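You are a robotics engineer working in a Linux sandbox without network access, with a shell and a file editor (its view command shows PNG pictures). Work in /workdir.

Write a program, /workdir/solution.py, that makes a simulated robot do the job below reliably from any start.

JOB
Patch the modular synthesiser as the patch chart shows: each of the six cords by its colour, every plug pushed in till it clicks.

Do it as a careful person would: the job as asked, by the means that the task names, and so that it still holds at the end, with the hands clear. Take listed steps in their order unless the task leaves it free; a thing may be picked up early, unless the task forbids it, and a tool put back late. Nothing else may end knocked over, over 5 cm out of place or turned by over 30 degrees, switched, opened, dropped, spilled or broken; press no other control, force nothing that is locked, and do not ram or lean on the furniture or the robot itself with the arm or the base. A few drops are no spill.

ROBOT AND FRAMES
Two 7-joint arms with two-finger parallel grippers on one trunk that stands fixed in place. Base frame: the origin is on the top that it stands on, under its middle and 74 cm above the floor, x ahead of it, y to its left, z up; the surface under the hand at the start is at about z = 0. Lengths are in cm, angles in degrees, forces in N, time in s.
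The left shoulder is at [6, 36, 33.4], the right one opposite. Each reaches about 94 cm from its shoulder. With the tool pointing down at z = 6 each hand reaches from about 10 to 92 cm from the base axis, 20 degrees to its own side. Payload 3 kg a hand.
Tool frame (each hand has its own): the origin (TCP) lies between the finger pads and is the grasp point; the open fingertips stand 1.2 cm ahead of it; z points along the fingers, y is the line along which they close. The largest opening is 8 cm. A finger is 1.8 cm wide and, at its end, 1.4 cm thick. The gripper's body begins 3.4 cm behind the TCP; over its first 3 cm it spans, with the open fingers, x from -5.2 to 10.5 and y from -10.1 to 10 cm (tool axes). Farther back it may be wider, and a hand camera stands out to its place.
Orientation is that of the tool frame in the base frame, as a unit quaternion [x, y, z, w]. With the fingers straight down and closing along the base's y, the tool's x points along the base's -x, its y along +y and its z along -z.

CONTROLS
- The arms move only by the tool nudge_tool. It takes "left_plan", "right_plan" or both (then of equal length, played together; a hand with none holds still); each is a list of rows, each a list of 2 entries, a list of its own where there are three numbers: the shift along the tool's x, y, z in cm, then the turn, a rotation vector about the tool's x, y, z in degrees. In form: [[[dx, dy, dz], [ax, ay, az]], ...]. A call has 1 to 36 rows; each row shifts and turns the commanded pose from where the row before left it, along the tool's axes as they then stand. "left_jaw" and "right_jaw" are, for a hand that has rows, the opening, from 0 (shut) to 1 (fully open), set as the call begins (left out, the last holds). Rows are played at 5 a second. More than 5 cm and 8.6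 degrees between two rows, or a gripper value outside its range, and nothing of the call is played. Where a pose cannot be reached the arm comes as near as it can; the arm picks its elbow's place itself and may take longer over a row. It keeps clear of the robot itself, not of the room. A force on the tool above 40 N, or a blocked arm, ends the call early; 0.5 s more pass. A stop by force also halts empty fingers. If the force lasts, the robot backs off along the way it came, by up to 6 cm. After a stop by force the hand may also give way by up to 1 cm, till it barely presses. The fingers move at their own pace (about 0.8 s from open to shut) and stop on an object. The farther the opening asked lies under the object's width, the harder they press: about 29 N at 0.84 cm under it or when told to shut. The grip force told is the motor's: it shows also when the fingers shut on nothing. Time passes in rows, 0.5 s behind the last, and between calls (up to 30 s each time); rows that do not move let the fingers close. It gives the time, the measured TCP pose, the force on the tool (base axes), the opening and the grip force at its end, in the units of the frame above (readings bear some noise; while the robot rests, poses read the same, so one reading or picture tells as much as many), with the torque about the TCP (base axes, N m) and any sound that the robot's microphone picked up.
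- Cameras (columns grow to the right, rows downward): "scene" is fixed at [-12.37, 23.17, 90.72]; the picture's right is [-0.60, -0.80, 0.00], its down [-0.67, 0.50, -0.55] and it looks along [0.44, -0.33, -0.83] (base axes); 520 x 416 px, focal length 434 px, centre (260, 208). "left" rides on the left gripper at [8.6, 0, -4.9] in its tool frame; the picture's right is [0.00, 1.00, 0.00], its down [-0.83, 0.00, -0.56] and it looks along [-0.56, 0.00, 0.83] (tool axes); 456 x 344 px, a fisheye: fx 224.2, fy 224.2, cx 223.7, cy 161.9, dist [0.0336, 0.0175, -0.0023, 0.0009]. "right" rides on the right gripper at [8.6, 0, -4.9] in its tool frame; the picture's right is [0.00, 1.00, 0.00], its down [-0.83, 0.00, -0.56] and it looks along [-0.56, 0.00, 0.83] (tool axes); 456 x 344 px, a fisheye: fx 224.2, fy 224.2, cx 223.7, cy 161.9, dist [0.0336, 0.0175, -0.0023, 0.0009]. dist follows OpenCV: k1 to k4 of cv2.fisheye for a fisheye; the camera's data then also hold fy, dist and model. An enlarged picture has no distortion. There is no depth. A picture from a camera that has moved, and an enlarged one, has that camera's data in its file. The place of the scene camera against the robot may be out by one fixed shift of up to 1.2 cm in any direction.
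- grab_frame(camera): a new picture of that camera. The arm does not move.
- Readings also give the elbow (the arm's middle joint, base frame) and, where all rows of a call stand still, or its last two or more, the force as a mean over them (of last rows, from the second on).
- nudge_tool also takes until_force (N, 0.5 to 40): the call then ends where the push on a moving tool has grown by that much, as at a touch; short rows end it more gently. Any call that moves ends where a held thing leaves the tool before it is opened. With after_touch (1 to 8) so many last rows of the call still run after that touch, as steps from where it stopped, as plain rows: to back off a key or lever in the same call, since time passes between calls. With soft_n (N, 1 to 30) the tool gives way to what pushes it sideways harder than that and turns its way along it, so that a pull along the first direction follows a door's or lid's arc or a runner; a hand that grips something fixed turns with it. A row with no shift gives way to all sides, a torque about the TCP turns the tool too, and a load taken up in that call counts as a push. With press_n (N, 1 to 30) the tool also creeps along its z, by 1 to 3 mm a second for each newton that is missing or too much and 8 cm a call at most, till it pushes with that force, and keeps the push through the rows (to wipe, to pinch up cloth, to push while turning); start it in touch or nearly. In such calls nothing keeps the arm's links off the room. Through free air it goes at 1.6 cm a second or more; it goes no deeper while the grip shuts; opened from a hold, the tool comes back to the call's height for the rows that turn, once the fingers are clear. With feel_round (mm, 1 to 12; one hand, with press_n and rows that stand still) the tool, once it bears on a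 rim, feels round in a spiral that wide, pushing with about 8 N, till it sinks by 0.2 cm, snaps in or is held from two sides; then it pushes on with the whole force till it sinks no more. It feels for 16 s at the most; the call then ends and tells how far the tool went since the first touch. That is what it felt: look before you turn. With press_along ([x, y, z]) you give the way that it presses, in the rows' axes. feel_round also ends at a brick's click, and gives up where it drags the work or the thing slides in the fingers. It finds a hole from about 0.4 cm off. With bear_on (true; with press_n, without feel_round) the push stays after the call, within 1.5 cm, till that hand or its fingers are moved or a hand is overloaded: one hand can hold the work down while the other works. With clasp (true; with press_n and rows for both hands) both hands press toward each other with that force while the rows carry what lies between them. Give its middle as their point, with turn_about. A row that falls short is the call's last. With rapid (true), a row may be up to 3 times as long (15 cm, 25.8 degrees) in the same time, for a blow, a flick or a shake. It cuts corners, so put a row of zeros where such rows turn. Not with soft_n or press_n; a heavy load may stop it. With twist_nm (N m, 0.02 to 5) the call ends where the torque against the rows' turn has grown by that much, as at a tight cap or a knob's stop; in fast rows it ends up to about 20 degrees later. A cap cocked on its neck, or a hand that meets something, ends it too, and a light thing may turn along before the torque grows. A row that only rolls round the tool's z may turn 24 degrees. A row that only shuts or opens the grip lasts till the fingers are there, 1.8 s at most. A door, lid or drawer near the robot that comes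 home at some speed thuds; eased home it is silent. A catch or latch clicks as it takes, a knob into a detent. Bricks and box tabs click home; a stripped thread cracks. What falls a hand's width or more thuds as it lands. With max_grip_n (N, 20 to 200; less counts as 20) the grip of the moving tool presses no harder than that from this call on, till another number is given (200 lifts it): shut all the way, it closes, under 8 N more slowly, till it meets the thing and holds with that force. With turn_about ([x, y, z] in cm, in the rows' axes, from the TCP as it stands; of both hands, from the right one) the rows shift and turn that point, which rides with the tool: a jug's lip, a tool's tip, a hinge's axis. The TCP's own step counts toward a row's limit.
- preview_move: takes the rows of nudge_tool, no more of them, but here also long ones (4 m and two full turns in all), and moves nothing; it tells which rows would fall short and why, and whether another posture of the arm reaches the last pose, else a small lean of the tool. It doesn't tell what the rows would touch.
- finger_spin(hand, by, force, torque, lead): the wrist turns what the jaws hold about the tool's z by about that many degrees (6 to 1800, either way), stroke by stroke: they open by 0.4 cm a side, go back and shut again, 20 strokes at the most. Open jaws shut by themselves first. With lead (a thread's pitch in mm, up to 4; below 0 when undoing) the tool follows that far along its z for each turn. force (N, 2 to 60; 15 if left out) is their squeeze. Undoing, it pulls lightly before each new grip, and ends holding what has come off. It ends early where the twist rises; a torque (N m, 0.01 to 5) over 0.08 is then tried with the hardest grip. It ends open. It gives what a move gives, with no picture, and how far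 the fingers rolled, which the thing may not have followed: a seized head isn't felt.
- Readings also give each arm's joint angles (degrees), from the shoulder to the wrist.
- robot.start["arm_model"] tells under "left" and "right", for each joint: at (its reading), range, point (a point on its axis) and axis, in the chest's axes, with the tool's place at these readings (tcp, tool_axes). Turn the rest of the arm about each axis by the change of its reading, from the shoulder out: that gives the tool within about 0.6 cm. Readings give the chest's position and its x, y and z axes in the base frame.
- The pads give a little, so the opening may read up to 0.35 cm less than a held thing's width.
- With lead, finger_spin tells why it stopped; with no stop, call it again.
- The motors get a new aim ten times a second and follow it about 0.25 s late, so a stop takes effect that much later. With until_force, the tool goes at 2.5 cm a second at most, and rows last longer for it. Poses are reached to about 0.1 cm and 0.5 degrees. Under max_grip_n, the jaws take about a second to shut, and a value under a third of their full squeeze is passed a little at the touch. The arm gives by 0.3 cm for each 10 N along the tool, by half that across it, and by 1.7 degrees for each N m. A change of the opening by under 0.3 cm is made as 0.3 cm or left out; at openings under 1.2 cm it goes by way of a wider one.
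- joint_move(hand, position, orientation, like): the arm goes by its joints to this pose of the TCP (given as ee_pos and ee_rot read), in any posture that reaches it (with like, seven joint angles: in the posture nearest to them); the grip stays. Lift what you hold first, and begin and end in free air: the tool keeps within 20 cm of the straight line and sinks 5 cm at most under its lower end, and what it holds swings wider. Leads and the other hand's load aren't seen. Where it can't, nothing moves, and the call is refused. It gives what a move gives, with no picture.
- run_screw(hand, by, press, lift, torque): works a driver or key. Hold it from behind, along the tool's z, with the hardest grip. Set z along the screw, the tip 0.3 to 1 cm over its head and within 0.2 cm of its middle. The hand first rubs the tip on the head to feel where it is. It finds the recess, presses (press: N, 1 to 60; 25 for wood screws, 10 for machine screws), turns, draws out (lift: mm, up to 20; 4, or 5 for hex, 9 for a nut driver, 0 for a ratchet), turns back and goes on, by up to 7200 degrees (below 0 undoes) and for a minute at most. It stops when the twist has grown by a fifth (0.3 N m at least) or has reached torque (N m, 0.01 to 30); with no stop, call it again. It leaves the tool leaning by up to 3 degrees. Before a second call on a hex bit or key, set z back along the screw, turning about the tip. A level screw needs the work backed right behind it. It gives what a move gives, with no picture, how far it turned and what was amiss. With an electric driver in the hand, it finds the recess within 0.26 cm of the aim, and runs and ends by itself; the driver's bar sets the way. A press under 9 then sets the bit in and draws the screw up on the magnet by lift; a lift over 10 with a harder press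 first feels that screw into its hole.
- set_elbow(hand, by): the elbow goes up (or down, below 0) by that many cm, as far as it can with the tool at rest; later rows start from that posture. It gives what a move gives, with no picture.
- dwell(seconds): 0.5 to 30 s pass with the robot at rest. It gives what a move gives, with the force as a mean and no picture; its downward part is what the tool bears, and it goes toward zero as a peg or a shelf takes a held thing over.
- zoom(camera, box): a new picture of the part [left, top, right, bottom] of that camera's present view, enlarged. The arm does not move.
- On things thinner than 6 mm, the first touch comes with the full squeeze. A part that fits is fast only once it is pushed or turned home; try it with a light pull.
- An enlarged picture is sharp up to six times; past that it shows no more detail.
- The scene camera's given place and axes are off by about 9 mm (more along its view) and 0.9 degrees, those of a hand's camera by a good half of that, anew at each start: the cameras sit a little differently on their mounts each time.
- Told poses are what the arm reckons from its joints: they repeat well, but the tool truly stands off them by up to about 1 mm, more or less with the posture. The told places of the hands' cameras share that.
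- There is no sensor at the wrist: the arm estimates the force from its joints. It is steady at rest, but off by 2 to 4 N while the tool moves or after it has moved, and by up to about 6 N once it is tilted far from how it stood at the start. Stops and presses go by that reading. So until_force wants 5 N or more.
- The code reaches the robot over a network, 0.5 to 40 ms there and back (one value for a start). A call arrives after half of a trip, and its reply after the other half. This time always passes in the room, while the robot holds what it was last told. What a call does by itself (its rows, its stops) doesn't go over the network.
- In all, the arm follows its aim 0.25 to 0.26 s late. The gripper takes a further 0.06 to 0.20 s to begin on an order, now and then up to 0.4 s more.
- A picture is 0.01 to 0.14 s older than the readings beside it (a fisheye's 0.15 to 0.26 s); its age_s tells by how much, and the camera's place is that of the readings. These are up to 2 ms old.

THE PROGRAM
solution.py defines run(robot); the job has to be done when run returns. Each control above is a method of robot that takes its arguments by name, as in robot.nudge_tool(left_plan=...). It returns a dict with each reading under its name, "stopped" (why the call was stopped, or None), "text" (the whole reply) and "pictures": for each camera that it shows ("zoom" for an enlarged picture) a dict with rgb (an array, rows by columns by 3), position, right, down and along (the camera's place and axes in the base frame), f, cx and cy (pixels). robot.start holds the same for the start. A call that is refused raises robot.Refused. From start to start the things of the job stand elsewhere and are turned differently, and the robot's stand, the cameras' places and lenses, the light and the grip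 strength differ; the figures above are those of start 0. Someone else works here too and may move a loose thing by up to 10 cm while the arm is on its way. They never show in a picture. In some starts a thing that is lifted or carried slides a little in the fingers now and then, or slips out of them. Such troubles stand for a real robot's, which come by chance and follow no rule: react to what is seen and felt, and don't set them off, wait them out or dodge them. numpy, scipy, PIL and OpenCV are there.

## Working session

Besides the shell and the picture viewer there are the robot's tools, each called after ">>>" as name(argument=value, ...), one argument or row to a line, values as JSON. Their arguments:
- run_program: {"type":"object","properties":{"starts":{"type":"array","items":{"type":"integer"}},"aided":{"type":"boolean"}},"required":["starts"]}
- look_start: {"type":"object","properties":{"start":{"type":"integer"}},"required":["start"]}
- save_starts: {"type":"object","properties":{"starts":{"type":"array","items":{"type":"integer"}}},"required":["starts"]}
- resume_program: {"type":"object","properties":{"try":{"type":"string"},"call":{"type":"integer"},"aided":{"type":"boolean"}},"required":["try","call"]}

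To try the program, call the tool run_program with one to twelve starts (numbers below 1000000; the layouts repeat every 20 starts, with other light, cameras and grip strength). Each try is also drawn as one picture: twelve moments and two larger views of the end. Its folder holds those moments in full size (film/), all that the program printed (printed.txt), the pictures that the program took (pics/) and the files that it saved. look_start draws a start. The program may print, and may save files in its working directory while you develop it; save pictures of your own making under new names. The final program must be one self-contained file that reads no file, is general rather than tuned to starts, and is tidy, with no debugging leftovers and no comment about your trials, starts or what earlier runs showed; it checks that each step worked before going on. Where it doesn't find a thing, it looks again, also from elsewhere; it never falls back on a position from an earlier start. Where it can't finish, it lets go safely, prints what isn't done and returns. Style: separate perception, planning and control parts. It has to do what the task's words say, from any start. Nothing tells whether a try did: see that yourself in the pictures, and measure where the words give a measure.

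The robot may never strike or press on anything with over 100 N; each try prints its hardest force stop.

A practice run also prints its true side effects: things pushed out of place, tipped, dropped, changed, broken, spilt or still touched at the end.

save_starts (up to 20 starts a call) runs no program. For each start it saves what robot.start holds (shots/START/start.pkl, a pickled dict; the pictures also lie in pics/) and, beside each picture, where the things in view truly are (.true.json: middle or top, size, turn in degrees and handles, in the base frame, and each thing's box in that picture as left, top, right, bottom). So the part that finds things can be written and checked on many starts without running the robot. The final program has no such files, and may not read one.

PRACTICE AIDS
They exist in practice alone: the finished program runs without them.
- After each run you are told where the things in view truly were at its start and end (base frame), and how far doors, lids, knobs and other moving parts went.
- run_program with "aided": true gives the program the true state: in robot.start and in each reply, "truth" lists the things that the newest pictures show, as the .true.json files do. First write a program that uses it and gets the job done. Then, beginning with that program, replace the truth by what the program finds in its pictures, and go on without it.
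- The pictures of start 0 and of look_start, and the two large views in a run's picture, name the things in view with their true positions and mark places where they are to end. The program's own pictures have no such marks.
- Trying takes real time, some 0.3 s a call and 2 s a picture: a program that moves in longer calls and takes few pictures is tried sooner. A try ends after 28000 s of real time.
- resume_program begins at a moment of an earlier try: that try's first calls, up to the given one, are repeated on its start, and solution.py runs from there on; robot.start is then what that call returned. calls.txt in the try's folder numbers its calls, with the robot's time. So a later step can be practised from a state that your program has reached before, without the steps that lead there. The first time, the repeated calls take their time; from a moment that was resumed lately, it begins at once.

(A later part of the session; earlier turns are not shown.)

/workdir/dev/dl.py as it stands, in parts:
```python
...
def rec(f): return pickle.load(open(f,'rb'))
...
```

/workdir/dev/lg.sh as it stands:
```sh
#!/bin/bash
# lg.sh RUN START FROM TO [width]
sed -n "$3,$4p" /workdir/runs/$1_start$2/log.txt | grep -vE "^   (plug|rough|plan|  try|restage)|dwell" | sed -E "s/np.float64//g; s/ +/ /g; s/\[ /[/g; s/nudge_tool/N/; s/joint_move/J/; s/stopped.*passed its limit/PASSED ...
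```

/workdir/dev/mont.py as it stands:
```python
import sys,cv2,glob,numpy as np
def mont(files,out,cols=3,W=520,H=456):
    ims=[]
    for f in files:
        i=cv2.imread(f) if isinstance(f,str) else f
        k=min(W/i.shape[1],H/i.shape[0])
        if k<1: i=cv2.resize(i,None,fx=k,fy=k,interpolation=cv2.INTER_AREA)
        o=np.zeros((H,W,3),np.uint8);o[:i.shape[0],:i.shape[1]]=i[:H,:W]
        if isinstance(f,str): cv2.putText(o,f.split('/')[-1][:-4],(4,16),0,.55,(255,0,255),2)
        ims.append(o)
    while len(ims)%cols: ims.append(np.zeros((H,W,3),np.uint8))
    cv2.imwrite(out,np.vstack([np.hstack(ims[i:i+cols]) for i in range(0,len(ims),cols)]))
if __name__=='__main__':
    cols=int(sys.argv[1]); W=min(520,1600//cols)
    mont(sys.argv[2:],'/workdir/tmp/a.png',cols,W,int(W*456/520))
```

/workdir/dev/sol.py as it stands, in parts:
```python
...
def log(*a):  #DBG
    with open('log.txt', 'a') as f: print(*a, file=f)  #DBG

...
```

>>> run_program(
  starts=[60,61,62,63,64,66,67,68,69,71,74,78],
  aided=true,
)

```text
start 60: the program ran to its end; ended at 1425 s after 759 calls; force stops 0; side effects: none; picture: runs/024_start60/film.png
truly, at the start (base frame, cm): red patch cord middle [12.3, 18.1, 0.2]; red patch plug middle [13.5, 7.2, 0.6], turned -163.0 degrees; red patch plug middle [17.3, 8.4, 0.6], turned -163.0 degrees; yellow patch cord middle [28.3, 24.0, 0.2]; yellow patch plug middle [26.6, 13.2, 0.6], turned 1.0 degrees; yellow patch plug middle [30.6, 13.2, 0.6], turned 1.0 degrees; blue patch cord middle [42.5, 25.3, 0.2]; blue patch plug middle [42.3, 14.3, 0.6], turned -171.0 degrees; blue patch plug middle [46.2, 14.9, 0.6], turned 9.0 degrees; orange patch cord middle [26.2, -58.0, 0.2]; orange patch plug middle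 [23.8, -47.2, 0.6], turned 2.0 degrees; orange patch plug middle [27.8, -47.1, 0.6], turned 2.0 degrees; purple patch cord middle [36.6, -54.1, 0.2]; purple patch plug middle [39.9, -43.6, 0.6], turned -28.0 degrees; purple patch plug middle [43.4, -45.4, 0.6], turned -28.0 degrees; patch chart middle [63.0, -13.8, 13.3], turned -76.0 degrees
truly, at the end (base frame, cm): red patch cord middle [32.4, -2.6, 7.7]; red patch plug middle [32.3, 1.7, 6.2], turned -150.0 degrees; red patch plug middle [32.3, -5.1, 6.2], turned -69.0 degrees; yellow patch cord middle [36.1, -5.1, 8.0]; yellow patch plug middle [28.5, -1.7, 6.2], turned -156.0 degrees; yellow patch plug middle [32.3, -11.9, 6.2], turned -64.0 degrees; blue patch cord middle [31.3, -16.8, 8.6]; blue patch plug middle [28.5, -27.2, 6.2], turned 156.0 degrees; blue patch plug middle [28.5, -6.8, 6.2], turned -155.0 degrees; green patch cord middle [36.8, -27.5, 8.5]; green patch plug middle [32.3, -22.1, 6.2], turned 0.0 degrees; green patch plug middle [32.3, -25.5, 6.2], turned -63.0 degrees; orange patch cord middle [38.1, -33.4, 9.7]; orange patch plug middle [32.3, -28.9, 6.2], turned -1.0 degrees; orange patch plug middle [32.3, -32.3, 6.2], turned -23.0 degrees; purple patch cord middle [26.0, -22.6, 10.1]
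truly, parts that move: modular synthesiser gain knob turns from 0 (shut) to 270 (open) degrees: 135 at the start, 135 to 135 on the way, 135 at the end; modular synthesiser cutoff knob turns from 0 (shut) to 270 (open) degrees: 135 at the start, 135 to 135 on the way, 135 at the end
All six cords are patched.

start 61: the program ran to its end; ended at 3874 s after 1749 calls; force stops 2, the hardest at 142 N; side effects: pc orange cord is still touched; picture: runs/024_start61/film.png
truly, at the start (base frame, cm): red patch cord middle [13.0, 7.8, 0.2]; red patch plug middle [14.6, -3.1, 0.6], turned -161.0 degrees; red patch plug middle [18.4, -1.8, 0.6], turned -161.0 degrees; yellow patch cord middle [30.2, 20.1, 0.2]; yellow patch plug middle [25.4, 10.2, 0.6], turned -16.0 degrees; yellow patch plug middle [29.2, 9.1, 0.6], turned -16.0 degrees; blue patch cord middle [37.8, 16.8, 0.2]; blue patch plug middle [39.1, 5.9, 0.6], turned -162.0 degrees; blue patch plug middle [42.9, 7.1, 0.6], turned 17.0 degrees; green patch cord middle [9.2, -57.5, 0.2]; green patch plug middle [10.2, -46.5, 0.6], turned -16.0 degrees; green patch plug middle [14.0, -47.6, 0.6], turned 165.0 degrees; orange patch cord middle [28.8, -52.3, 0.2]; orange patch plug middle [22.9, -43.0, 0.6], turned 22.0 degrees; orange patch plug middle [26.6, -41.5, 0.6], turned 22.0 degrees; purple patch cord middle [39.1, -56.3, 0.2]
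truly, at the end (base frame, cm): red patch cord middle [32.3, -4.1, 8.0]; red patch plug middle [27.3, 1.7, 6.2], turned -3.0 degrees; red patch plug middle [27.3, -5.1, 6.2], turned -51.0 degrees; yellow patch cord middle [24.6, -3.6, 10.3]; yellow patch plug middle [23.5, -1.7, 6.2], turned -79.0 degrees; yellow patch plug middle [27.3, -11.9, 6.2], turned -172.0 degrees; blue patch cord middle [28.7, -17.4, 10.9]; blue patch plug middle [23.5, -27.2, 6.2], turned 38.0 degrees; blue patch plug middle [23.5, -6.8, 6.2], turned 25.0 degrees; green patch cord middle [31.7, -23.4, 7.5]; green patch plug middle [27.3, -25.5, 6.3], turned 144.0 degrees; green patch plug middle [27.3, -22.1, 6.2], turned -64.0 degrees; orange patch cord middle [21.7, -31.2, 9.3]; orange patch plug middle [27.3, -28.9, 6.2], turned -84.0 degrees; orange patch plug middle [27.3, -32.3, 6.2], turned 44.0 degrees; purple patch cord middle [42.9, 26.5, 0.8]
Not patched: purple

start 62: the program ran to its end; ended at 1653 s after 841 calls; force stops 0; side effects: none; picture: runs/024_start62/film.png
truly, at the start (base frame, cm): red patch cord middle [27.3, 44.2, 0.2]; red patch plug middle [20.5, 35.6, 0.6], turned 154.0 degrees; red patch plug middle [24.0, 33.7, 0.6], turned 154.0 degrees; yellow patch cord middle [32.0, 55.2, 0.3]; yellow patch plug middle [28.6, 44.7, 0.6], turned -43.0 degrees; yellow patch plug middle [32.5, 44.2, 0.6], turned -8.0 degrees; blue patch cord middle [49.5, 42.6, 0.2]; blue patch plug middle [47.3, 31.8, 0.6], turned 179.0 degrees; blue patch plug middle [51.3, 31.8, 0.6], turned -2.0 degrees; green patch cord middle [9.5, -18.6, 0.2]; green patch plug middle [14.2, -8.6, 0.6], turned -36.0 degrees; green patch plug middle [17.5, -11.0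, 0.6], turned 144.0 degrees; orange patch cord middle [27.8, -24.3, 0.2]; orange patch plug middle [29.8, -13.5, 0.6], turned -22.0 degrees; orange patch plug middle [33.6, -15.0, 0.6], turned -21.0 degrees; purple patch cord middle [49.5, -20.9, 0.2]
truly, at the end (base frame, cm): red patch cord middle [37.3, 29.1, 9.0]; red patch plug middle [32.3, 24.9, 6.2], turned 122.0 degrees; red patch plug middle [32.3, 31.7, 6.3], turned 96.0 degrees; yellow patch cord middle [36.0, 23.7, 10.5]; yellow patch plug middle [32.3, 18.1, 6.2], turned 134.0 degrees; yellow patch plug middle [28.5, 28.3, 6.2], turned -151.0 degrees; blue patch cord middle [28.1, 15.8, 9.9]; blue patch plug middle [28.5, 23.2, 6.2], turned 77.0 degrees; blue patch plug middle [28.5, 2.8, 6.2], turned 128.0 degrees; green patch cord middle [36.3, 1.7, 7.8]; green patch plug middle [32.3, 7.9, 6.2], turned -16.0 degrees; green patch plug middle [32.3, 4.5, 6.2], turned -93.0 degrees; orange patch cord middle [35.7, -6.0, 10.0]; orange patch plug middle [32.3, -2.3, 6.2], turned 18.0 degrees; orange patch plug middle [32.3, 1.1, 6.2], turned -125.0 degrees; purple patch cord middle [31.9, 5.7, 10.2]
All six cords are patched.

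start 63: the program ran to its end; ended at 2024 s after 1015 calls; force stops 0; side effects: none; picture: runs/024_start63/film.png
truly, at the start (base frame, cm): red patch cord middle [8.7, 9.7, 0.2]; red patch plug middle [11.5, -0.9, 0.6], turned -154.0 degrees; red patch plug middle [15.1, 0.8, 0.6], turned -155.0 degrees; yellow patch cord middle [22.1, 20.2, 0.2]; yellow patch plug middle [23.0, 9.2, 0.6], turned 15.0 degrees; yellow patch plug middle [26.9, 10.3, 0.6], turned 15.0 degrees; blue patch cord middle [37.9, 23.0, 0.2]; blue patch plug middle [40.7, 12.3, 0.6], turned -155.0 degrees; blue patch plug middle [44.3, 14.0, 0.6], turned 25.0 degrees; green patch cord middle [19.5, -54.7, 0.2]; green patch plug middle [19.4, -43.7, 0.6], turned -10.0 degrees; green patch plug middle [23.4, -44.4, 0.6], turned 170.0 degrees; orange patch cord middle [26.7, -52.8, 0.2]; orange patch plug middle [27.2, -41.8, 0.6], turned -13.0 degrees; orange patch plug middle [31.1, -42.7, 0.6], turned -13.0 degrees; purple patch cord middle [43.8, -59.0, 0.2]
truly, at the end (base frame, cm): red patch cord middle [34.0, 2.2, 7.5]; red patch plug middle [32.3, -5.1, 6.2], turned 22.0 degrees; red patch plug middle [32.3, 1.7, 6.2], turned -76.0 degrees; yellow patch cord middle [31.5, -4.3, 7.7]; yellow patch plug middle [28.5, -1.7, 6.2], turned -70.0 degrees; yellow patch plug middle [32.3, -11.9, 6.2], turned 16.0 degrees; blue patch cord middle [32.6, -16.3, 8.9]; blue patch plug middle [28.5, -27.2, 6.2], turned 162.0 degrees; blue patch plug middle [28.5, -6.8, 6.2], turned -150.0 degrees; green patch cord middle [29.3, -26.5, 7.5]; green patch plug middle [32.3, -22.1, 6.2], turned -137.0 degrees; green patch plug middle [32.3, -25.5, 6.2], turned 26.0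 degrees; orange patch cord middle [38.7, -31.5, 9.3]; orange patch plug middle [32.3, -32.3, 6.2], turned 38.0 degrees; orange patch plug middle [32.3, -28.9, 6.2], turned 43.0 degrees; purple patch cord middle [26.0, -23.3, 7.5]
All six cords are patched.

start 64: the program ran to its end; ended at 1825 s after 952 calls; force stops 0; side effects: none; picture: runs/024_start64/film.png
truly, at the start (base frame, cm): red patch cord middle [12.9, 17.5, 0.2]; red patch plug middle [13.5, 6.5, 0.6], turned -166.0 degrees; red patch plug middle [17.4, 7.5, 0.6], turned -166.0 degrees; yellow patch cord middle [33.9, 25.7, 0.2]; yellow patch plug middle [28.6, 16.1, 0.6], turned -19.0 degrees; yellow patch plug middle [32.4, 14.8, 0.6], turned -19.0 degrees; blue patch cord middle [43.5, 19.9, 0.2]; blue patch plug middle [45.6, 9.1, 0.6], turned -158.0 degrees; blue patch plug middle [49.4, 10.6, 0.6], turned 22.0 degrees; green patch cord middle [19.4, -58.3, 0.3]; green patch plug middle [21.0, -46.8, 0.6], turned -105.0 degrees; orange patch cord middle [21.9, -53.8, 0.2]; orange patch plug middle [25.5, -43.4, 0.6], turned 151.0 degrees; orange patch plug middle [29.0, -45.3, 0.6], turned -27.0 degrees; purple patch cord middle [40.9, -55.3, 0.2]; purple patch plug middle [36.0, -45.5, 0.6], turned 16.0 degrees
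truly, at the end (base frame, cm): red patch cord middle [38.4, -3.2, 8.0]; red patch plug middle [32.3, 1.7, 6.2], turned 148.0 degrees; red patch plug middle [32.3, -5.1, 6.2], turned 113.0 degrees; yellow patch cord middle [26.7, -5.2, 7.2]; yellow patch plug middle [32.3, -11.9, 6.2], turned -113.0 degrees; yellow patch plug middle [28.5, -1.7, 6.2], turned -77.0 degrees; blue patch cord middle [31.4, -15.9, 8.7]; blue patch plug middle [28.5, -27.2, 6.2], turned 161.0 degrees; blue patch plug middle [28.5, -6.8, 6.3], turned -161.0 degrees; green patch cord middle [36.5, -28.0, 8.5]; green patch plug middle [32.3, -25.5, 6.2], turned 127.0 degrees; green patch plug middle [32.3, -22.1, 6.3], turned -161.0 degrees; orange patch cord middle [33.5, -28.5, 9.9]; orange patch plug middle [32.3, -32.3, 6.3], turned 124.0 degrees; orange patch plug middle [32.3, -28.9, 6.2], turned -143.0 degrees; purple patch cord middle [29.5, -22.3, 8.6]
All six cords are patched.

start 66: the program ran to its end; ended at 3265 s after 1521 calls; force stops 0; side effects: none; picture: runs/024_start66/film.png
truly, at the start (base frame, cm): red patch cord middle [23.0, 30.1, 0.2]; red patch plug middle [22.2, 19.1, 0.6], turned -173.0 degrees; red patch plug middle [26.1, 19.6, 0.6], turned -174.0 degrees; yellow patch cord middle [34.2, 30.5, 0.2]; yellow patch plug middle [30.5, 20.4, 0.6], turned -15.0 degrees; yellow patch plug middle [34.2, 19.3, 0.6], turned 172.0 degrees; blue patch cord middle [38.8, 33.1, 0.4]; blue patch plug middle [43.1, 22.8, 0.6], turned 28.0 degrees; blue patch plug middle [46.0, 25.0, 0.6], turned 32.0 degrees; green patch cord middle [22.5, -36.0, 0.2]; green patch plug middle [19.8, -25.3, 0.6], turned 3.0 degrees; orange patch cord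 middle [31.1, -45.6, 0.2]; orange patch plug middle [28.0, -35.1, 0.6], turned 6.0 degrees; orange patch plug middle [32.0, -34.6, 0.6], turned 6.0 degrees; purple patch cord middle [44.3, -49.3, 0.2]; purple patch plug middle [40.1, -39.0, 0.6], turned 11.0 degrees
truly, at the end (base frame, cm): red patch cord middle [38.5, 9.6, 8.1]; red patch plug middle [32.3, 4.9, 6.2], turned 78.0 degrees; red patch plug middle [32.3, 11.7, 6.2], turned -161.0 degrees; yellow patch cord middle [34.9, 7.6, 10.5]; yellow patch plug middle [28.5, 8.3, 6.2], turned -91.0 degrees; yellow patch plug middle [32.3, -1.9, 6.2], turned -33.0 degrees; blue patch cord middle [33.8, -6.5, 10.9]; blue patch plug middle [28.5, 3.2, 6.3], turned -123.0 degrees; blue patch plug middle [28.5, -17.2, 6.2], turned 32.0 degrees; green patch cord middle [35.3, -17.8, 8.3]; green patch plug middle [32.3, -15.5, 6.2], turned 89.0 degrees; green patch plug middle [32.3, -12.1, 6.2], turned -56.0 degrees; orange patch cord middle [33.0, -21.2, 8.9]; orange patch plug middle [32.3, -22.3, 6.2], turned -12.0 degrees; orange patch plug middle [32.3, -18.9, 6.2], turned -69.0 degrees; purple patch cord middle [32.5, -14.3, 9.1]
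All six cords are patched.

start 67: the program ran to its end; ended at 2836 s after 1351 calls; force stops 1, the hardest at 44 N; side effects: none; picture: runs/024_start67/film.png
truly, at the start (base frame, cm): red patch cord middle [22.8, 29.8, 0.2]; red patch plug middle [16.7, 20.6, 0.6], turned 157.0 degrees; red patch plug middle [20.3, 19.0, 0.6], turned 157.0 degrees; yellow patch cord middle [37.1, 33.1, 0.2]; yellow patch plug middle [30.3, 24.5, 0.6], turned -28.0 degrees; yellow patch plug middle [33.8, 22.6, 0.6], turned -29.0 degrees; blue patch cord middle [49.4, 26.8, 0.2]; blue patch plug middle [45.0, 16.8, 0.6], turned 167.0 degrees; blue patch plug middle [48.9, 15.8, 0.6], turned -14.0 degrees; green patch cord middle [27.0, -41.0, 0.4]; green patch plug middle [20.0, -32.5, 0.6], turned -151.0 degrees; green patch plug middle [23.5, -30.6, 0.6], turned -154.0 degrees; orange patch cord middle [29.5, -45.5, 0.6]; orange patch plug middle [30.1, -34.1, 0.6], turned -19.0 degrees; orange patch plug middle [33.9, -35.9, 0.6], turned -14.0 degrees; purple patch cord middle [35.4, -44.1, 0.2]
truly, at the end (base frame, cm): red patch cord middle [36.0, 12.6, 8.4]; red patch plug middle [32.3, 4.9, 6.2], turned 134.0 degrees; red patch plug middle [32.3, 11.7, 6.2], turned 49.0 degrees; yellow patch cord middle [35.8, 6.3, 8.3]; yellow patch plug middle [28.5, 8.3, 6.4], turned -153.0 degrees; yellow patch plug middle [32.3, -1.9, 6.2], turned -63.0 degrees; blue patch cord middle [32.4, -8.7, 11.7]; blue patch plug middle [28.5, 3.2, 6.2], turned 148.0 degrees; blue patch plug middle [28.5, -17.2, 6.2], turned -1.0 degrees; green patch cord middle [34.5, -13.4, 9.0]; green patch plug middle [32.3, -15.5, 6.2], turned -18.0 degrees; green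 patch plug middle [32.3, -12.1, 6.3], turned -16.0 degrees; orange patch cord middle [32.1, -22.1, 9.0]; orange patch plug middle [32.3, -18.9, 6.2], turned 175.0 degrees; orange patch plug middle [32.3, -22.3, 6.2], turned -89.0 degrees; purple patch cord middle [33.2, -13.4, 10.1]
All six cords are patched.

start 68: the program ran to its end; ended at 1707 s after 850 calls; force stops 0; side effects: none; picture: runs/024_start68/film.png
truly, at the start (base frame, cm): red patch cord middle [10.6, 16.3, 0.2]; red patch plug middle [9.9, 5.3, 0.6], turned -172.0 degrees; red patch plug middle [13.9, 5.8, 0.6], turned -173.0 degrees; yellow patch cord middle [21.7, 14.4, 0.2]; yellow patch plug middle [20.3, 3.5, 0.6], turned 3.0 degrees; yellow patch plug middle [24.3, 3.7, 0.6], turned 2.0 degrees; blue patch cord middle [41.3, 23.5, 0.2]; blue patch plug middle [39.1, 12.7, 0.6], turned 179.0 degrees; blue patch plug middle [43.1, 12.6, 0.6], turned -1.0 degrees; green patch cord middle [21.4, -53.1, 0.4]; green patch plug middle [16.0, -43.4, 0.6], turned 16.0 degrees; green patch plug middle [20.0, -42.4, 0.6], turned 17.0 degrees; orange patch cord middle [24.9, -53.5, 0.3]; orange patch plug middle [26.0, -42.4, 0.6], turned 164.0 degrees; orange patch plug middle [29.7, -43.6, 0.6], turned 165.0 degrees; purple patch cord middle [52.5, -46.3, 0.2]
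truly, at the end (base frame, cm): red patch cord middle [36.9, 1.3, 8.9]; red patch plug middle [32.3, -5.1, 6.2], turned -116.0 degrees; red patch plug middle [32.3, 1.7, 6.2], turned -40.0 degrees; yellow patch cord middle [32.6, -3.9, 8.6]; yellow patch plug middle [32.3, -11.9, 6.2], turned 26.0 degrees; yellow patch plug middle [28.5, -1.7, 6.3], turned 111.0 degrees; blue patch cord middle [27.6, -16.1, 8.0]; blue patch plug middle [28.5, -6.8, 6.2], turned -50.0 degrees; blue patch plug middle [28.5, -27.2, 6.2], turned 6.0 degrees; green patch cord middle [35.1, -27.7, 8.0]; green patch plug middle [32.3, -25.5, 6.2], turned 142.0 degrees; green patch plug middle [32.3, -22.1, 6.2], turned 143.0 degrees; orange patch cord middle [37.2, -34.3, 9.0]; orange patch plug middle [32.3, -28.9, 6.2], turned 41.0 degrees; orange patch plug middle [32.3, -32.3, 6.2], turned 143.0 degrees; purple patch cord middle [26.3, -23.3, 8.1]
All six cords are patched.

start 69: the program ran to its end; ended at 1550 s after 830 calls; force stops 0; side effects: none; picture: runs/024_start69/film.png
truly, at the start (base frame, cm): red patch cord middle [23.0, 19.9, 0.2]; red patch plug middle [17.7, 10.2, 0.6], turned 162.0 degrees; red patch plug middle [21.5, 9.0, 0.6], turned 162.0 degrees; yellow patch cord middle [30.7, 20.1, 0.2]; yellow patch plug middle [28.0, 9.4, 0.6], turned -4.0 degrees; yellow patch plug middle [32.0, 9.1, 0.6], turned -5.0 degrees; blue patch cord middle [49.5, 16.2, 0.2]; blue patch plug middle [42.6, 7.6, 0.6], turned 152.0 degrees; blue patch plug middle [46.1, 5.7, 0.6], turned -29.0 degrees; green patch cord middle [20.0, -54.4, 0.2]; green patch plug middle [12.3, -46.5, 0.6], turned 34.0 degrees; green patch plug middle [15.6, -44.3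, 0.6], turned -146.0 degrees; orange patch cord middle [23.4, -46.2, 0.2]; orange patch plug middle [17.8, -36.7, 0.6], turned 20.0 degrees; orange patch plug middle [21.5, -35.3, 0.6], turned 20.0 degrees; purple patch cord middle [51.3, -52.1, 0.2]
truly, at the end (base frame, cm): red patch cord middle [38.5, -1.4, 9.4]; red patch plug middle [32.3, -5.1, 6.2], turned 157.0 degrees; red patch plug middle [32.3, 1.7, 6.2], turned -138.0 degrees; yellow patch cord middle [36.3, -3.9, 9.8]; yellow patch plug middle [28.5, -1.7, 6.2], turned -159.0 degrees; yellow patch plug middle [32.3, -11.9, 6.2], turned -65.0 degrees; blue patch cord middle [31.0, -16.7, 8.6]; blue patch plug middle [28.5, -27.2, 6.2], turned 137.0 degrees; blue patch plug middle [28.5, -6.8, 6.2], turned -141.0 degrees; green patch cord middle [37.0, -26.8, 9.0]; green patch plug middle [32.3, -25.5, 6.2], turned 152.0 degrees; green patch plug middle [32.3, -22.1, 6.2], turned 170.0 degrees; orange patch cord middle [37.9, -32.8, 9.0]; orange patch plug middle [32.3, -28.9, 6.2], turned 23.0 degrees; orange patch plug middle [32.3, -32.3, 6.2], turned 144.0 degrees; purple patch cord middle [31.0, -25.4, 10.2]
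All six cords are patched.

start 71: the program ran to its end; ended at 1964 s after 1011 calls; force stops 0; side effects: none; picture: runs/024_start71/film.png
truly, at the start (base frame, cm): red patch cord middle [26.2, 20.9, 0.2]; red patch plug middle [20.4, 11.5, 0.6], turned -45.0 degrees; red patch plug middle [24.1, 10.0, 0.6], turned -22.0 degrees; yellow patch cord middle [29.5, 28.6, 0.4]; yellow patch plug middle [29.1, 17.6, 0.6], turned -96.0 degrees; yellow patch plug middle [33.0, 18.3, 0.6], turned -171.0 degrees; blue patch cord middle [35.1, 29.2, 0.8]; blue patch plug middle [40.2, 19.2, 0.6], turned 24.0 degrees; blue patch plug middle [42.6, 22.7, 0.6], turned 50.0 degrees; green patch cord middle [18.9, -39.6, 0.3]; green patch plug middle [16.6, -28.9, 0.6], turned -179.0 degrees; green patch plug middle [20.6, -28.8, 0.6], turned -179.0 degrees; orange patch cord middle [19.1, -49.6, 0.2]; orange patch plug middle [19.7, -38.6, 0.6], turned -14.0 degrees; orange patch plug middle [23.6, -39.5, 0.6], turned -14.0 degrees; purple patch cord middle [44.7, -49.4, 0.2]
truly, at the end (base frame, cm): red patch cord middle [37.9, 3.5, 8.0]; red patch plug middle [32.3, -0.1, 6.2], turned 107.0 degrees; red patch plug middle [32.3, 6.7, 6.2], turned -137.0 degrees; yellow patch cord middle [35.7, 1.8, 8.8]; yellow patch plug middle [28.5, 3.3, 6.2], turned 164.0 degrees; yellow patch plug middle [32.3, -6.9, 6.2], turned -104.0 degrees; blue patch cord middle [33.3, -11.3, 11.4]; blue patch plug middle [28.5, -1.8, 6.2], turned 118.0 degrees; blue patch plug middle [28.5, -22.2, 6.2], turned 127.0 degrees; green patch cord middle [38.4, -18.8, 11.1]; green patch plug middle [32.3, -17.1, 6.2], turned 12.0 degrees; green patch plug middle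 [32.3, -20.5, 6.2], turned 2.0 degrees; orange patch cord middle [37.8, -27.9, 8.2]; orange patch plug middle [32.3, -27.3, 6.2], turned 20.0 degrees; orange patch plug middle [32.3, -23.9, 6.2], turned -83.0 degrees; purple patch cord middle [32.8, -19.1, 11.4]
All six cords are patched.

start 74: the program ran to its end; ended at 3411 s after 1658 calls; force stops 1, the hardest at 40 N; side effects: none; picture: runs/024_start74/film.png
truly, at the start (base frame, cm): red patch cord middle [20.7, 52.2, 0.2]; red patch plug middle [19.5, 41.3, 0.6], turned -176.0 degrees; red patch plug middle [23.4, 41.6, 0.6], turned -176.0 degrees; yellow patch cord middle [28.6, 51.7, 0.2]; yellow patch plug middle [27.4, 40.7, 0.6], turned 4.0 degrees; yellow patch plug middle [31.4, 41.0, 0.6], turned 4.0 degrees; blue patch cord middle [39.2, 54.0, 0.2]; blue patch plug middle [37.5, 43.2, 0.6], turned -178.0 degrees; blue patch plug middle [41.5, 43.3, 0.6], turned 1.0 degrees; green patch plug middle [9.7, -6.4, 0.6], turned -29.0 degrees; orange patch cord middle [25.2, -13.0, 0.5]; purple patch cord middle [57.4, -23.7, 0.2]; purple patch plug middle [49.9, -15.6, 0.6], turned 32.0 degrees; purple patch plug middle [53.2, -13.5, 0.6], turned 32.0 degrees; patch chart middle [59.7, 17.0, 13.3], turned -91.0 degrees; modular synthesiser rate knob middle [36.2, 9.6, 5.8], turned to 135.0 degrees (shut 0.0, open 270.0)
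truly, at the end (base frame, cm): red patch cord middle [36.8, 31.6, 10.3]; red patch plug middle [32.3, 24.9, 6.2], turned 121.0 degrees; red patch plug middle [32.3, 31.7, 6.2], turned 138.0 degrees; yellow patch cord middle [31.8, 24.0, 7.5]; yellow patch plug middle [28.5, 28.3, 6.2], turned 14.0 degrees; yellow patch plug middle [32.3, 18.1, 6.2], turned 85.0 degrees; blue patch cord middle [34.1, 12.3, 9.8]; blue patch plug middle [28.5, 23.2, 6.2], turned 143.0 degrees; blue patch plug middle [28.5, 2.8, 6.2], turned 165.0 degrees; green patch cord middle [36.4, 7.6, 8.9]; green patch plug middle [32.3, 4.5, 6.2], turned -73.0 degrees; green patch plug middle [32.3, 7.9, 6.3], turned 145.0 degrees; orange patch cord middle [32.4, -1.7, 9.4]; orange patch plug middle [32.3, 1.1, 6.2], turned 122.0 degrees; orange patch plug middle [32.3, -2.3, 6.2], turned -85.0 degrees; purple patch cord middle [32.8, 4.3, 11.7]
truly, parts that move: modular synthesiser rate knob turns from 0 (shut) to 270 (open) degrees: 135 at the start, 135 to 135 on the way, 135 at the end; modular synthesiser glide knob turns from 0 (shut) to 270 (open) degrees: 135 at the start, 135 to 135 on the way, 135 at the end; modular synthesiser tune knob turns from 0 (shut) to 270 (open) degrees: 135 at the start, 135 to 135 on the way, 135 at the end
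All six cords are patched.

start 78: the program ran to its end; ended at 1603 s after 880 calls; force stops 0; side effects: none; picture: runs/024_start78/film.png
truly, at the start (base frame, cm): red patch cord middle [22.7, 19.8, 0.2]; red patch plug middle [15.7, 11.4, 0.6], turned 151.0 degrees; red patch plug middle [19.1, 9.4, 0.6], turned 150.0 degrees; yellow patch cord middle [31.2, 29.1, 0.2]; yellow patch plug middle [28.0, 18.6, 0.6], turned -6.0 degrees; yellow patch plug middle [32.0, 18.1, 0.6], turned -7.0 degrees; blue patch cord middle [47.2, 33.6, 0.2]; blue patch plug middle [41.1, 24.5, 0.6], turned 157.0 degrees; blue patch plug middle [44.7, 22.9, 0.6], turned -24.0 degrees; green patch cord middle [23.6, -47.5, 0.2]; green patch plug middle [17.4, -38.4, 0.6], turned 24.0 degrees; green patch plug middle [21.0, -36.8, 0.6], turned -155.0 degrees; orange patch cord middle [35.4, -42.3, 0.2]; orange patch plug middle [27.9, -34.3, 0.6], turned 33.0 degrees; orange patch plug middle [31.3, -32.1, 0.6], turned 32.0 degrees; purple patch cord middle [40.2, -47.8, 0.4]
truly, at the end (base frame, cm): red patch cord middle [38.0, 9.9, 8.1]; red patch plug middle [32.3, 11.7, 6.2], turned 38.0 degrees; red patch plug middle [32.3, 4.9, 6.2], turned -42.0 degrees; yellow patch cord middle [35.9, 7.0, 9.3]; yellow patch plug middle [28.5, 8.3, 6.2], turned -127.0 degrees; yellow patch plug middle [32.3, -1.9, 6.3], turned -96.0 degrees; blue patch cord middle [30.1, -5.9, 8.7]; blue patch plug middle [28.5, -17.2, 6.2], turned 177.0 degrees; blue patch plug middle [28.5, 3.2, 6.2], turned -143.0 degrees; green patch cord middle [37.9, -16.0, 9.2]; green patch plug middle [32.3, -12.1, 6.2], turned -2.0 degrees; green patch plug middle [32.3, -15.5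, 6.4], turned -32.0 degrees; orange patch cord middle [36.8, -25.1, 8.8]; orange patch plug middle [32.3, -22.3, 6.4], turned -34.0 degrees; orange patch plug middle [32.3, -18.9, 6.2], turned -121.0 degrees; purple patch cord middle [43.8, -11.9, 1.7]
Not patched: purple
```

```bash
cd /workdir
cat > dev/seq.py <<'E'
import re,glob,sys,numpy as np
for d in sorted(glob.glob('/workdir/runs/%s_*'%sys.argv[1]),key=lambda d:int(d.split('start')[-1])):
    if len(sys.argv)>2 and d.split('start')[-1] not in sys.argv[2:]: continue
    out=[];picks={};tries=[]
    for l in open(d+'/log.txt'):
        s=l.split()
        if not s: continue
        if s[0]=='plan': picks[s[1]]=float(s[3]); cur=s[1]
        if s[0]=='try': tries.append((cur,float(s[s.index('landing')+1]),float(s[s.index('insertion')+1]),float(s[s.index('handover')+1])))
        if s[0]=='PLAN':
            t=min((t for t in tries if t[0]==s[3]),key=lambda t:abs(sum(t[1:])+picks[s[3]]-float(s[2])))
            out.append(f"{s[1][0]}{s[3][0].upper()}{picks[s[3]]:.0f}"+(f"/{t[1]:.0f}/{t[2]:.0f}" if t[1]>5 or t[2]>2 else '')); tries=[]
        if s[0]=='restage': i=s.index('costs'); rs=f"({s[1][0].upper()}{'b' if s[3]=='None' else 'c'}{float(s[i+2]):.0f}/{float(s[i+3]):.0f})"
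        if s[0]=='RESTAGE': out.append(rs)
        if s[0]=='MISHAP': out.append('!'+''.join(w[0] for w in (s[4:9] if s[1]=='The' else s[1:8])))
        if s[0]=='REFUSED' and out and out[-1]!='R': out.append('R')
        if s[0]=='TUG': out.append('T')
        if s[0]=='UNPLUG': out.append('UNP')
        if s[0]=='RESULT': out[-1]+='+' if 'True' in s else '-'
        if s[0]=='CHECK': out.append('CHECK%s%s'%(min(map(float,re.findall(r'\d\.\d+',l))),l[l.index('}')+2:].strip().replace('set()','')))
        m=re.search(r'limit at (\d+) N',l)
        if m and s[0].startswith('t='): out.append(f'<{m.group(1)}N>')
        m=re.search(r"heard: ([^']*)",l)
        if m and m.group(1)!='snap': out.append('~'+m.group(1))
    print(d.split('start')[-1],' '.join(out).replace('!idnlw','!~'))
E
python3 dev/seq.py 024; grep real runs/024_*/log.txt | awk -F'[: ]' '{a[$1]=$3} END{for(k in a) printf "%s %d; ", substr(k,15,2), a[k]}'
```

```text
60 (Rc0/3) gR1+ gR2+ (Rb1/1) oR2+ oR2+ rR3+ rR4+ yR2+ yR3+ bR2+ bR3+ pR1/0/2 R+ pR1+ CHECK0.67
61 (Rc0/6) gR1/8/1+ (Rb11/4) !siitw UNP ~pop (Rb2/2) gR0/6/1+ (Rb4/3) !siitw gR2+ (Rc0/3) <40N> oR2/5/2 R+ oR2/0/2+ (Rc4/3) R rR0+ rR3+ yR2+ yR3 !tlhhl yR1 !tlhhl yR2+ (Lc1/5) bR2+ bR1/0/2+ (Rb1/1) (Rb0/0) (Rb0/2) (Rb0/2) pR2/13/0+ (Rb1/15) (Lb3/15) (Rb1/14) (Rb1/15) CHECK0.83 (Lb2/15) (Rb1/14) (Rb4/15) (Rb3/14) (Rb4/14) UNP ~pop (Rb1/1) !~ pR5/14/0 !~ pR2/13/0+ (Lb4/16) (Lb1/14) !~ (Rb5/14) CHECK0.87 (Rb1/16) (Rb1/14) (Rb1/14) (Rb1/14) (Rb2/14) UNP <142N> !tlhhl UNP ~pop (Rb2/1) pR0/14/0-+ UNP ~pop pR2/14/0+ UNP ~pop CHECK0.74
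62 (Lb5/3) R gL3+ gR1+ (Lb1/1) oL0+ (Lb1/0) oR2+ (Lc1/3) rL1 R+ rL3+ (Lb3/1) yL4+ yL1+ (Lc1/5) bL2+ bL2+ T pR2+ pL2+ CHECK0.79
63 (Rc0/2) gR0+ gR1 !tlhhl UNP ~pop gR1+ gR1+ (Rb1/2) oR0 !tlhhl oR0+ oR1+ (Lc3/7) rL1+ UNP ~pop rR2+ (Lb1/2) rR3+ yR2+ yR3+ bR1+ bR3+ pR2/1/2+ pR2+ CHECK0.82
64 (Rc0/2) gR1+ gR1+ (Rc0/2) oR1 R+ oR2+ rR2+ (Rb2/0) !siitw (Rb4/1) !siitw (Rb9/0) !siitw (Rb10/1) !siitw rR11 !siitw UNP ~pop rR1+ rL1+ yR2+ yR2+ bR2+ bR3+ (Rb1/1) pR0/1/2 R+ pR2+ CHECK0.65
66 (Lc2/9) gR4 !nfwft gR1 !siitw gR5+ UNP ~pop gL2/5/1+ UNP ~pop gR1/7/0 !tlhhl gR2/6/0+ (Lb4/4) oR1/6/0+ (Lb2/4) UNP ~pop (Rb4/3) !siitw (Rb4/8) (Rb2/2) oR2/6/0 !~ oR5 !~ rR2+ (Rb1/0) rR1+ (Rb2/8) (Rb0/4) yR2+ (Rb1/0) yR2+ (Rb2/4) (Rb1/1) bR1+ bR2+ pR3+ (Lb2/4) pR3+ CHECK0.93 gR3+ (Lb1/4) oR1+ oR1+ T ~pop CHECK0.08{'AMPLIFIER INPUT'} !Lftcncc UNP ~pop oR2+ oR2+ CHECK0.91
67 (Lc5/9) ~thud gL1/1/2+ UNP ~pop gR3+ (Lb1/5) R <44N> !tlaws T T T T T !Gcachtl T T gR2+ (Rc2/8) (Rc2/6) oR0+ UNP ~pop oR3 !tpsbi oR1+ UNP ~pop (Rb2/7) !~ (Rc1/5) !~ (Rc2/7) !~ (Rb4/5) !trhfs (Rc5/9) R rR1 !siitw rR5+ (Rb1/0) rR2+ yR2+ yR1+ (Rb1/2) bR0 !tpko2 bR3 !tlhhl bR1+ bL3+ pR2+ pR2+ CHECK0.88 oR2+ T (Lb2/2) oR2+ T CHECK0.58
68 (Rc1/1) gR0+ gR1+ (Rc2/1) oR0+ oR1+ (Lc2/6) rL1+ rR3+ (Rc1/2) yR0+ yR2+ (Rb1/1) bR0+ bR2+ (Rb1/1) pR1/1/2 R+ (Rb0/0) pR2+ CHECK0.87
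69 (Rc0/1) gR0+ gR1+ (Rc0/1) oR1+ oR1+ rR2+ rR3+ yR2+ yR1+ bR3+ bR3+ pR1 R+ UNP ~pop pR1 R+ pR4+ CHECK0.55
71 (Rc2/1) (Rc0/4) gR1+ gR1+ (Rc1/3) oR1+ (Rb1/0) oR0+ (Rc1/1) rR2+ (Rb4/1) !siitw (Rb3/1) !siitw (Rb7/1) rR1+ yR2+ (Rb2/1) UNP ~pop (Rc1/10) ~thud !~ yR2+ yR2 !tlhhl yR1+ T bR2+ bR2+ pR1+ pR1+ CHECK0.67
74 (Rc3/8) gR2+ gR1+ (Lc3/8) oL1+ oR2+ (Lc1/3) rL1/6/0+ UNP ~pop (Lb2/2) rL2/6/0 R+ (Lb3/3) rL4+ (Rb3/5) (Rc0/5) yL4+ (Lb7/3) (Lb1/2) (Rb4/4) (Rb3/9) (Rb4/4) !siitw UNP ~pop bL3 <40N>+ bL4 ~thud+ pR1+ pL2+ CHECK0.84 (Lc2/4) !siitw yL2 !tpsbi yL0+ UNP ~pop yL2+ UNP T ~pop T R yL2+ T T ~pop ~thud, thud UNP yL2+ UNP ~pop T !Gctinpt yL1+ UNP ~pop CHECK0.88 yL3+ (Lb2/1) yL2+ CHECK0.89
78 (Rc0/8) gR1+ gR1+ (Lb3/3) oR1+ oR1+ (Rb4/1) rR2+ (Rb3/1) rR3+ yR3+ yR2+ bR2+ bR4+ !nhcti !nhcti !nhcti !nhcti !nhcti !nhcti !nhcti !nhcti !nhcti CHECK0.72 !nhcti !nhcti !nhcti !nhcti !nhcti !nhcti !nhcti !nhcti !nhcti !nhcti !nhcti !nhcti CHECK0.72{'KEYS PITCH'} !nhcti !nhcti !nhcti !nhcti !nhcti !nhcti !nhcti !nhcti !nhcti !nhcti !nhcti !nhcti CHECK0.57
64 2419; 63 2795; 71 2630; 62 2233; 61 7922; 78 2071; 69 2023; 60 1898; 68 2330; 67 3964; 66 4470; 74 4845; 
```

```bash
cd /workdir/dev; cat > t19.py <<'E'
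from dl import *
# z history of seated plugs from truth in saved views
for st in sys.argv[2:]:
    hist={}
    for f in sorted(glob.glob(f'/workdir/runs/{sys.argv[1]}_start{st}/v*.pkl')):
        r=rec(f); t=r['truth']; T=(t['things'] if isinstance(t,dict) else t) or []
        for x in T:
            c=x['centre']
            if x['name'].endswith('patch plug') and 6<c[2]<6.9 and x.get('tilt',0)<8:
                h=hist.setdefault((x['name'][:3],round(c[0]),round(c[1])),[]); v=round(c[2],2)
                if not h or abs(h[-1][1]-v)>.025: h.append((f.split('/')[-1][1:4],v))
    print(st,{k:h for k,h in hist.items() if len(h)>1 or h[0][1]>6.28}, sorted(h[-1][1] for h in hist.values()))
E
python3 t19.py 024 60 62 63 64 66 67 68 69 71 74 78 | sed "s/[()',]//g"; ls ../runs/024_start78 | grep -v "^v" ; head -c 600 ../runs/024_start78/calls.txt
```

```text
60 {} [6.2 6.2 6.2 6.2 6.2 6.2 6.2 6.2 6.2 6.2 6.2]
62 {red 32 32: [078 6.3]} [6.2 6.2 6.2 6.2 6.2 6.2 6.2 6.2 6.2 6.3]
63 {gre 32 -22: [029 6.3 057 6.2]} [6.2 6.2 6.2 6.2 6.2 6.2 6.2 6.2 6.2 6.2]
64 {gre 32 -22: [039 6.3] ora 32 -32: [052 6.3] blu 28 -7: [139 6.3]} [6.2 6.2 6.2 6.2 6.2 6.2 6.2 6.3 6.3 6.3]
66 {blu 28 3: [164 6.3]} [6.2 6.2 6.2 6.2 6.2 6.2 6.2 6.2 6.2 6.3]
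67 {gre 32 -12: [054 6.3] ora 32 -19: [074 6.3 092 6.2] yel 28 8: [143 6.4]} [6.2 6.2 6.2 6.2 6.2 6.2 6.2 6.2 6.3 6.4]
68 {yel 28 -2: [098 6.3]} [6.2 6.2 6.2 6.2 6.2 6.2 6.2 6.2 6.2 6.3]
69 {} [6.2 6.2 6.2 6.2 6.2 6.2 6.2 6.2 6.2 6.2]
71 {} [6.2 6.2 6.2 6.2 6.2 6.2 6.2 6.2 6.2 6.2]
74 {gre 32 8: [039 6.3] yel 28 28: [119 6.2 199 6.3 249 6.2]} [6.2 6.2 6.2 6.2 6.2 6.2 6.2 6.2 6.2 6.3]
78 {gre 32 -16: [029 6.4] ora 32 -22: [052 6.4] yel 32 -2: [108 6.3]} [6.2 6.2 6.2 6.2 6.2 6.2 6.2 6.3 6.4 6.4]
calls.txt
film
film.png
log.txt
pics
printed.txt
solution.py
1 1.4 s nudge_tool
2 2.6 s nudge_tool
3 4.5 s joint_move
4 6.0 s joint_move
5 7.0 s dwell
6 7.0 s grab_frame
7 7.0 s grab_frame
8 8.4 s zoom
9 8.9 s zoom
10 9.4 s zoom
11 9.9 s zoom
12 12.4 s joint_move
13 14.8 s joint_move
14 15.8 s dwell
15 15.8 s zoom
16 18.4 s nudge_tool
17 19.4 s dwell
18 19.4 s zoom
19 22.0 s nudge_tool
20 23.1 s dwell
21 23.1 s zoom
22 25.2 s nudge_tool
23 26.2 s dwell
24 26.2 s zoom
25 30.0 s joint_move
26 31.0 s joint_move
27 34.4 s joint_move
28 35.4 s dwell
29 35.4 s zoom
30 37.9 s nudge_tool
31 38.9 s dwell
32 39.0 s zoom
33 41.7 s nudge_tool
34 42.7 s dwell
35 42.
```

```bash
cd /workdir/dev; n=$(grep -n "limit at 142" ../runs/024_start61/log.txt | head -1 | cut -d: -f1); ./lg.sh 024 61 $((n-14)) $((n+6)) 200
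```

```text
 shot v257_spot_right
 known {'red': ([], 3, 20, 0), 'yellow': ([], 4, 89, 10), 'blue': ([([20.1, -6.2], 105)], 1, 11, 0), 'green': ([], 0, 0, 0), 'orange': ([], 9, 75, 5), 'purple': ([([26.4, 11.9], 82)], 0, 156, 45)}
UNPLUG purple ENVELOPE OUT
 t=3267.9 J right p [33.32 -36.02 62.64] F [-0.6 1.4 -2.6] w 2.47 q [0 -45 0 115 0 105 0] ['stops so far: 1, the hardest at 40 N']
 t=3269.9 J left p [39.93 26.71 61.37] F [-0.4 0.3 -2.3] w 2.44 q [5 -34 6 110 3 99 12] ['stops so far: 1, the hardest at 40 N']
 t=3273.4 J left p [23.45 -13.58 16. ] F [-0.6 -1.2 0.1] w 2.44 q [70 12 0 132 0 36 101] ['stops so far: 1, the hardest at 40 N']
 t=3274.3 N left p [23.44 -13.54 11.75] F [-1.7 -0.9 1.2] w 2.46 q [70 17 0 132 0 31 101] ['stops so far: 1, the hardest at 40 N']
 shot v258_aim_left
 holes [0.03, -0.02, 0.01] {'OSCILLATOR SQUARE': 0.01, 'ENVELOPE INVERSE': 0.02, 'WOBBLE RAMP': 0.01}
 aim ENVELOPE OUT False
 t=3277.8 N left p [23.5 -13.66 7.32] F [-1.8 -0.2 4.4] w 2.46 q [70 23 1 132 0 25 101] ['stops so far: 1, the hardest at 40 N']
 t=3279.3 N left p [23.48 -13.61 7.26] F [-1.9 1.3 1.8] w 1.14 q [70 23 0 132 -1 25 101] ['stops so far: 1, the hardest at 40 N']
 t=3280.2 N left p [23.44 -13.54 7.72] F [-0.7 2.3 9.7] w 1.27 q [70 22 1 133 0 24 100] PASSED at 142 N 
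MISHAP The purple cord the left hand has lost the barrel 3280.2
 t=3282.3 N left p [23.43 -13.47 7.73] F [-1.7 -1.1 -1.6] w 2.5 q [70 22 1 133 0 24 100] ['stops so far: 2, the hardest at 142 N']
 t=3285.7 N left p [23.36 -13.37 14.32] F [-0.5 -1.8 -2.3] w 2.5 q [69 13 1 133 0 33 100] ['stops so far: 2, the hardest at 142 N']
 t=3290.9 N left p [23.34 -13.38 25.94] F [-1.5 -0.6 -1.8] w 2.5 q [68 1 2 129 0 49 100] ['stops so far: 2, the hardest at 142 N']
 t=3292.0 N right p [33.33 -36. 62.64] F [-0.5 1.2 -1.6] w 2.47 q [0 -45 0 115 0 105 0] ['stops so far: 2, the hardest at 142 N']
 t=3295.4 J left p [29.94 1.71 31.69] F [-2.9 -0.1 1.4] w 2.5 q [61 -5 -3 124 -5 87 -12] ['stops so far: 2, the hardest at 142 N']
```

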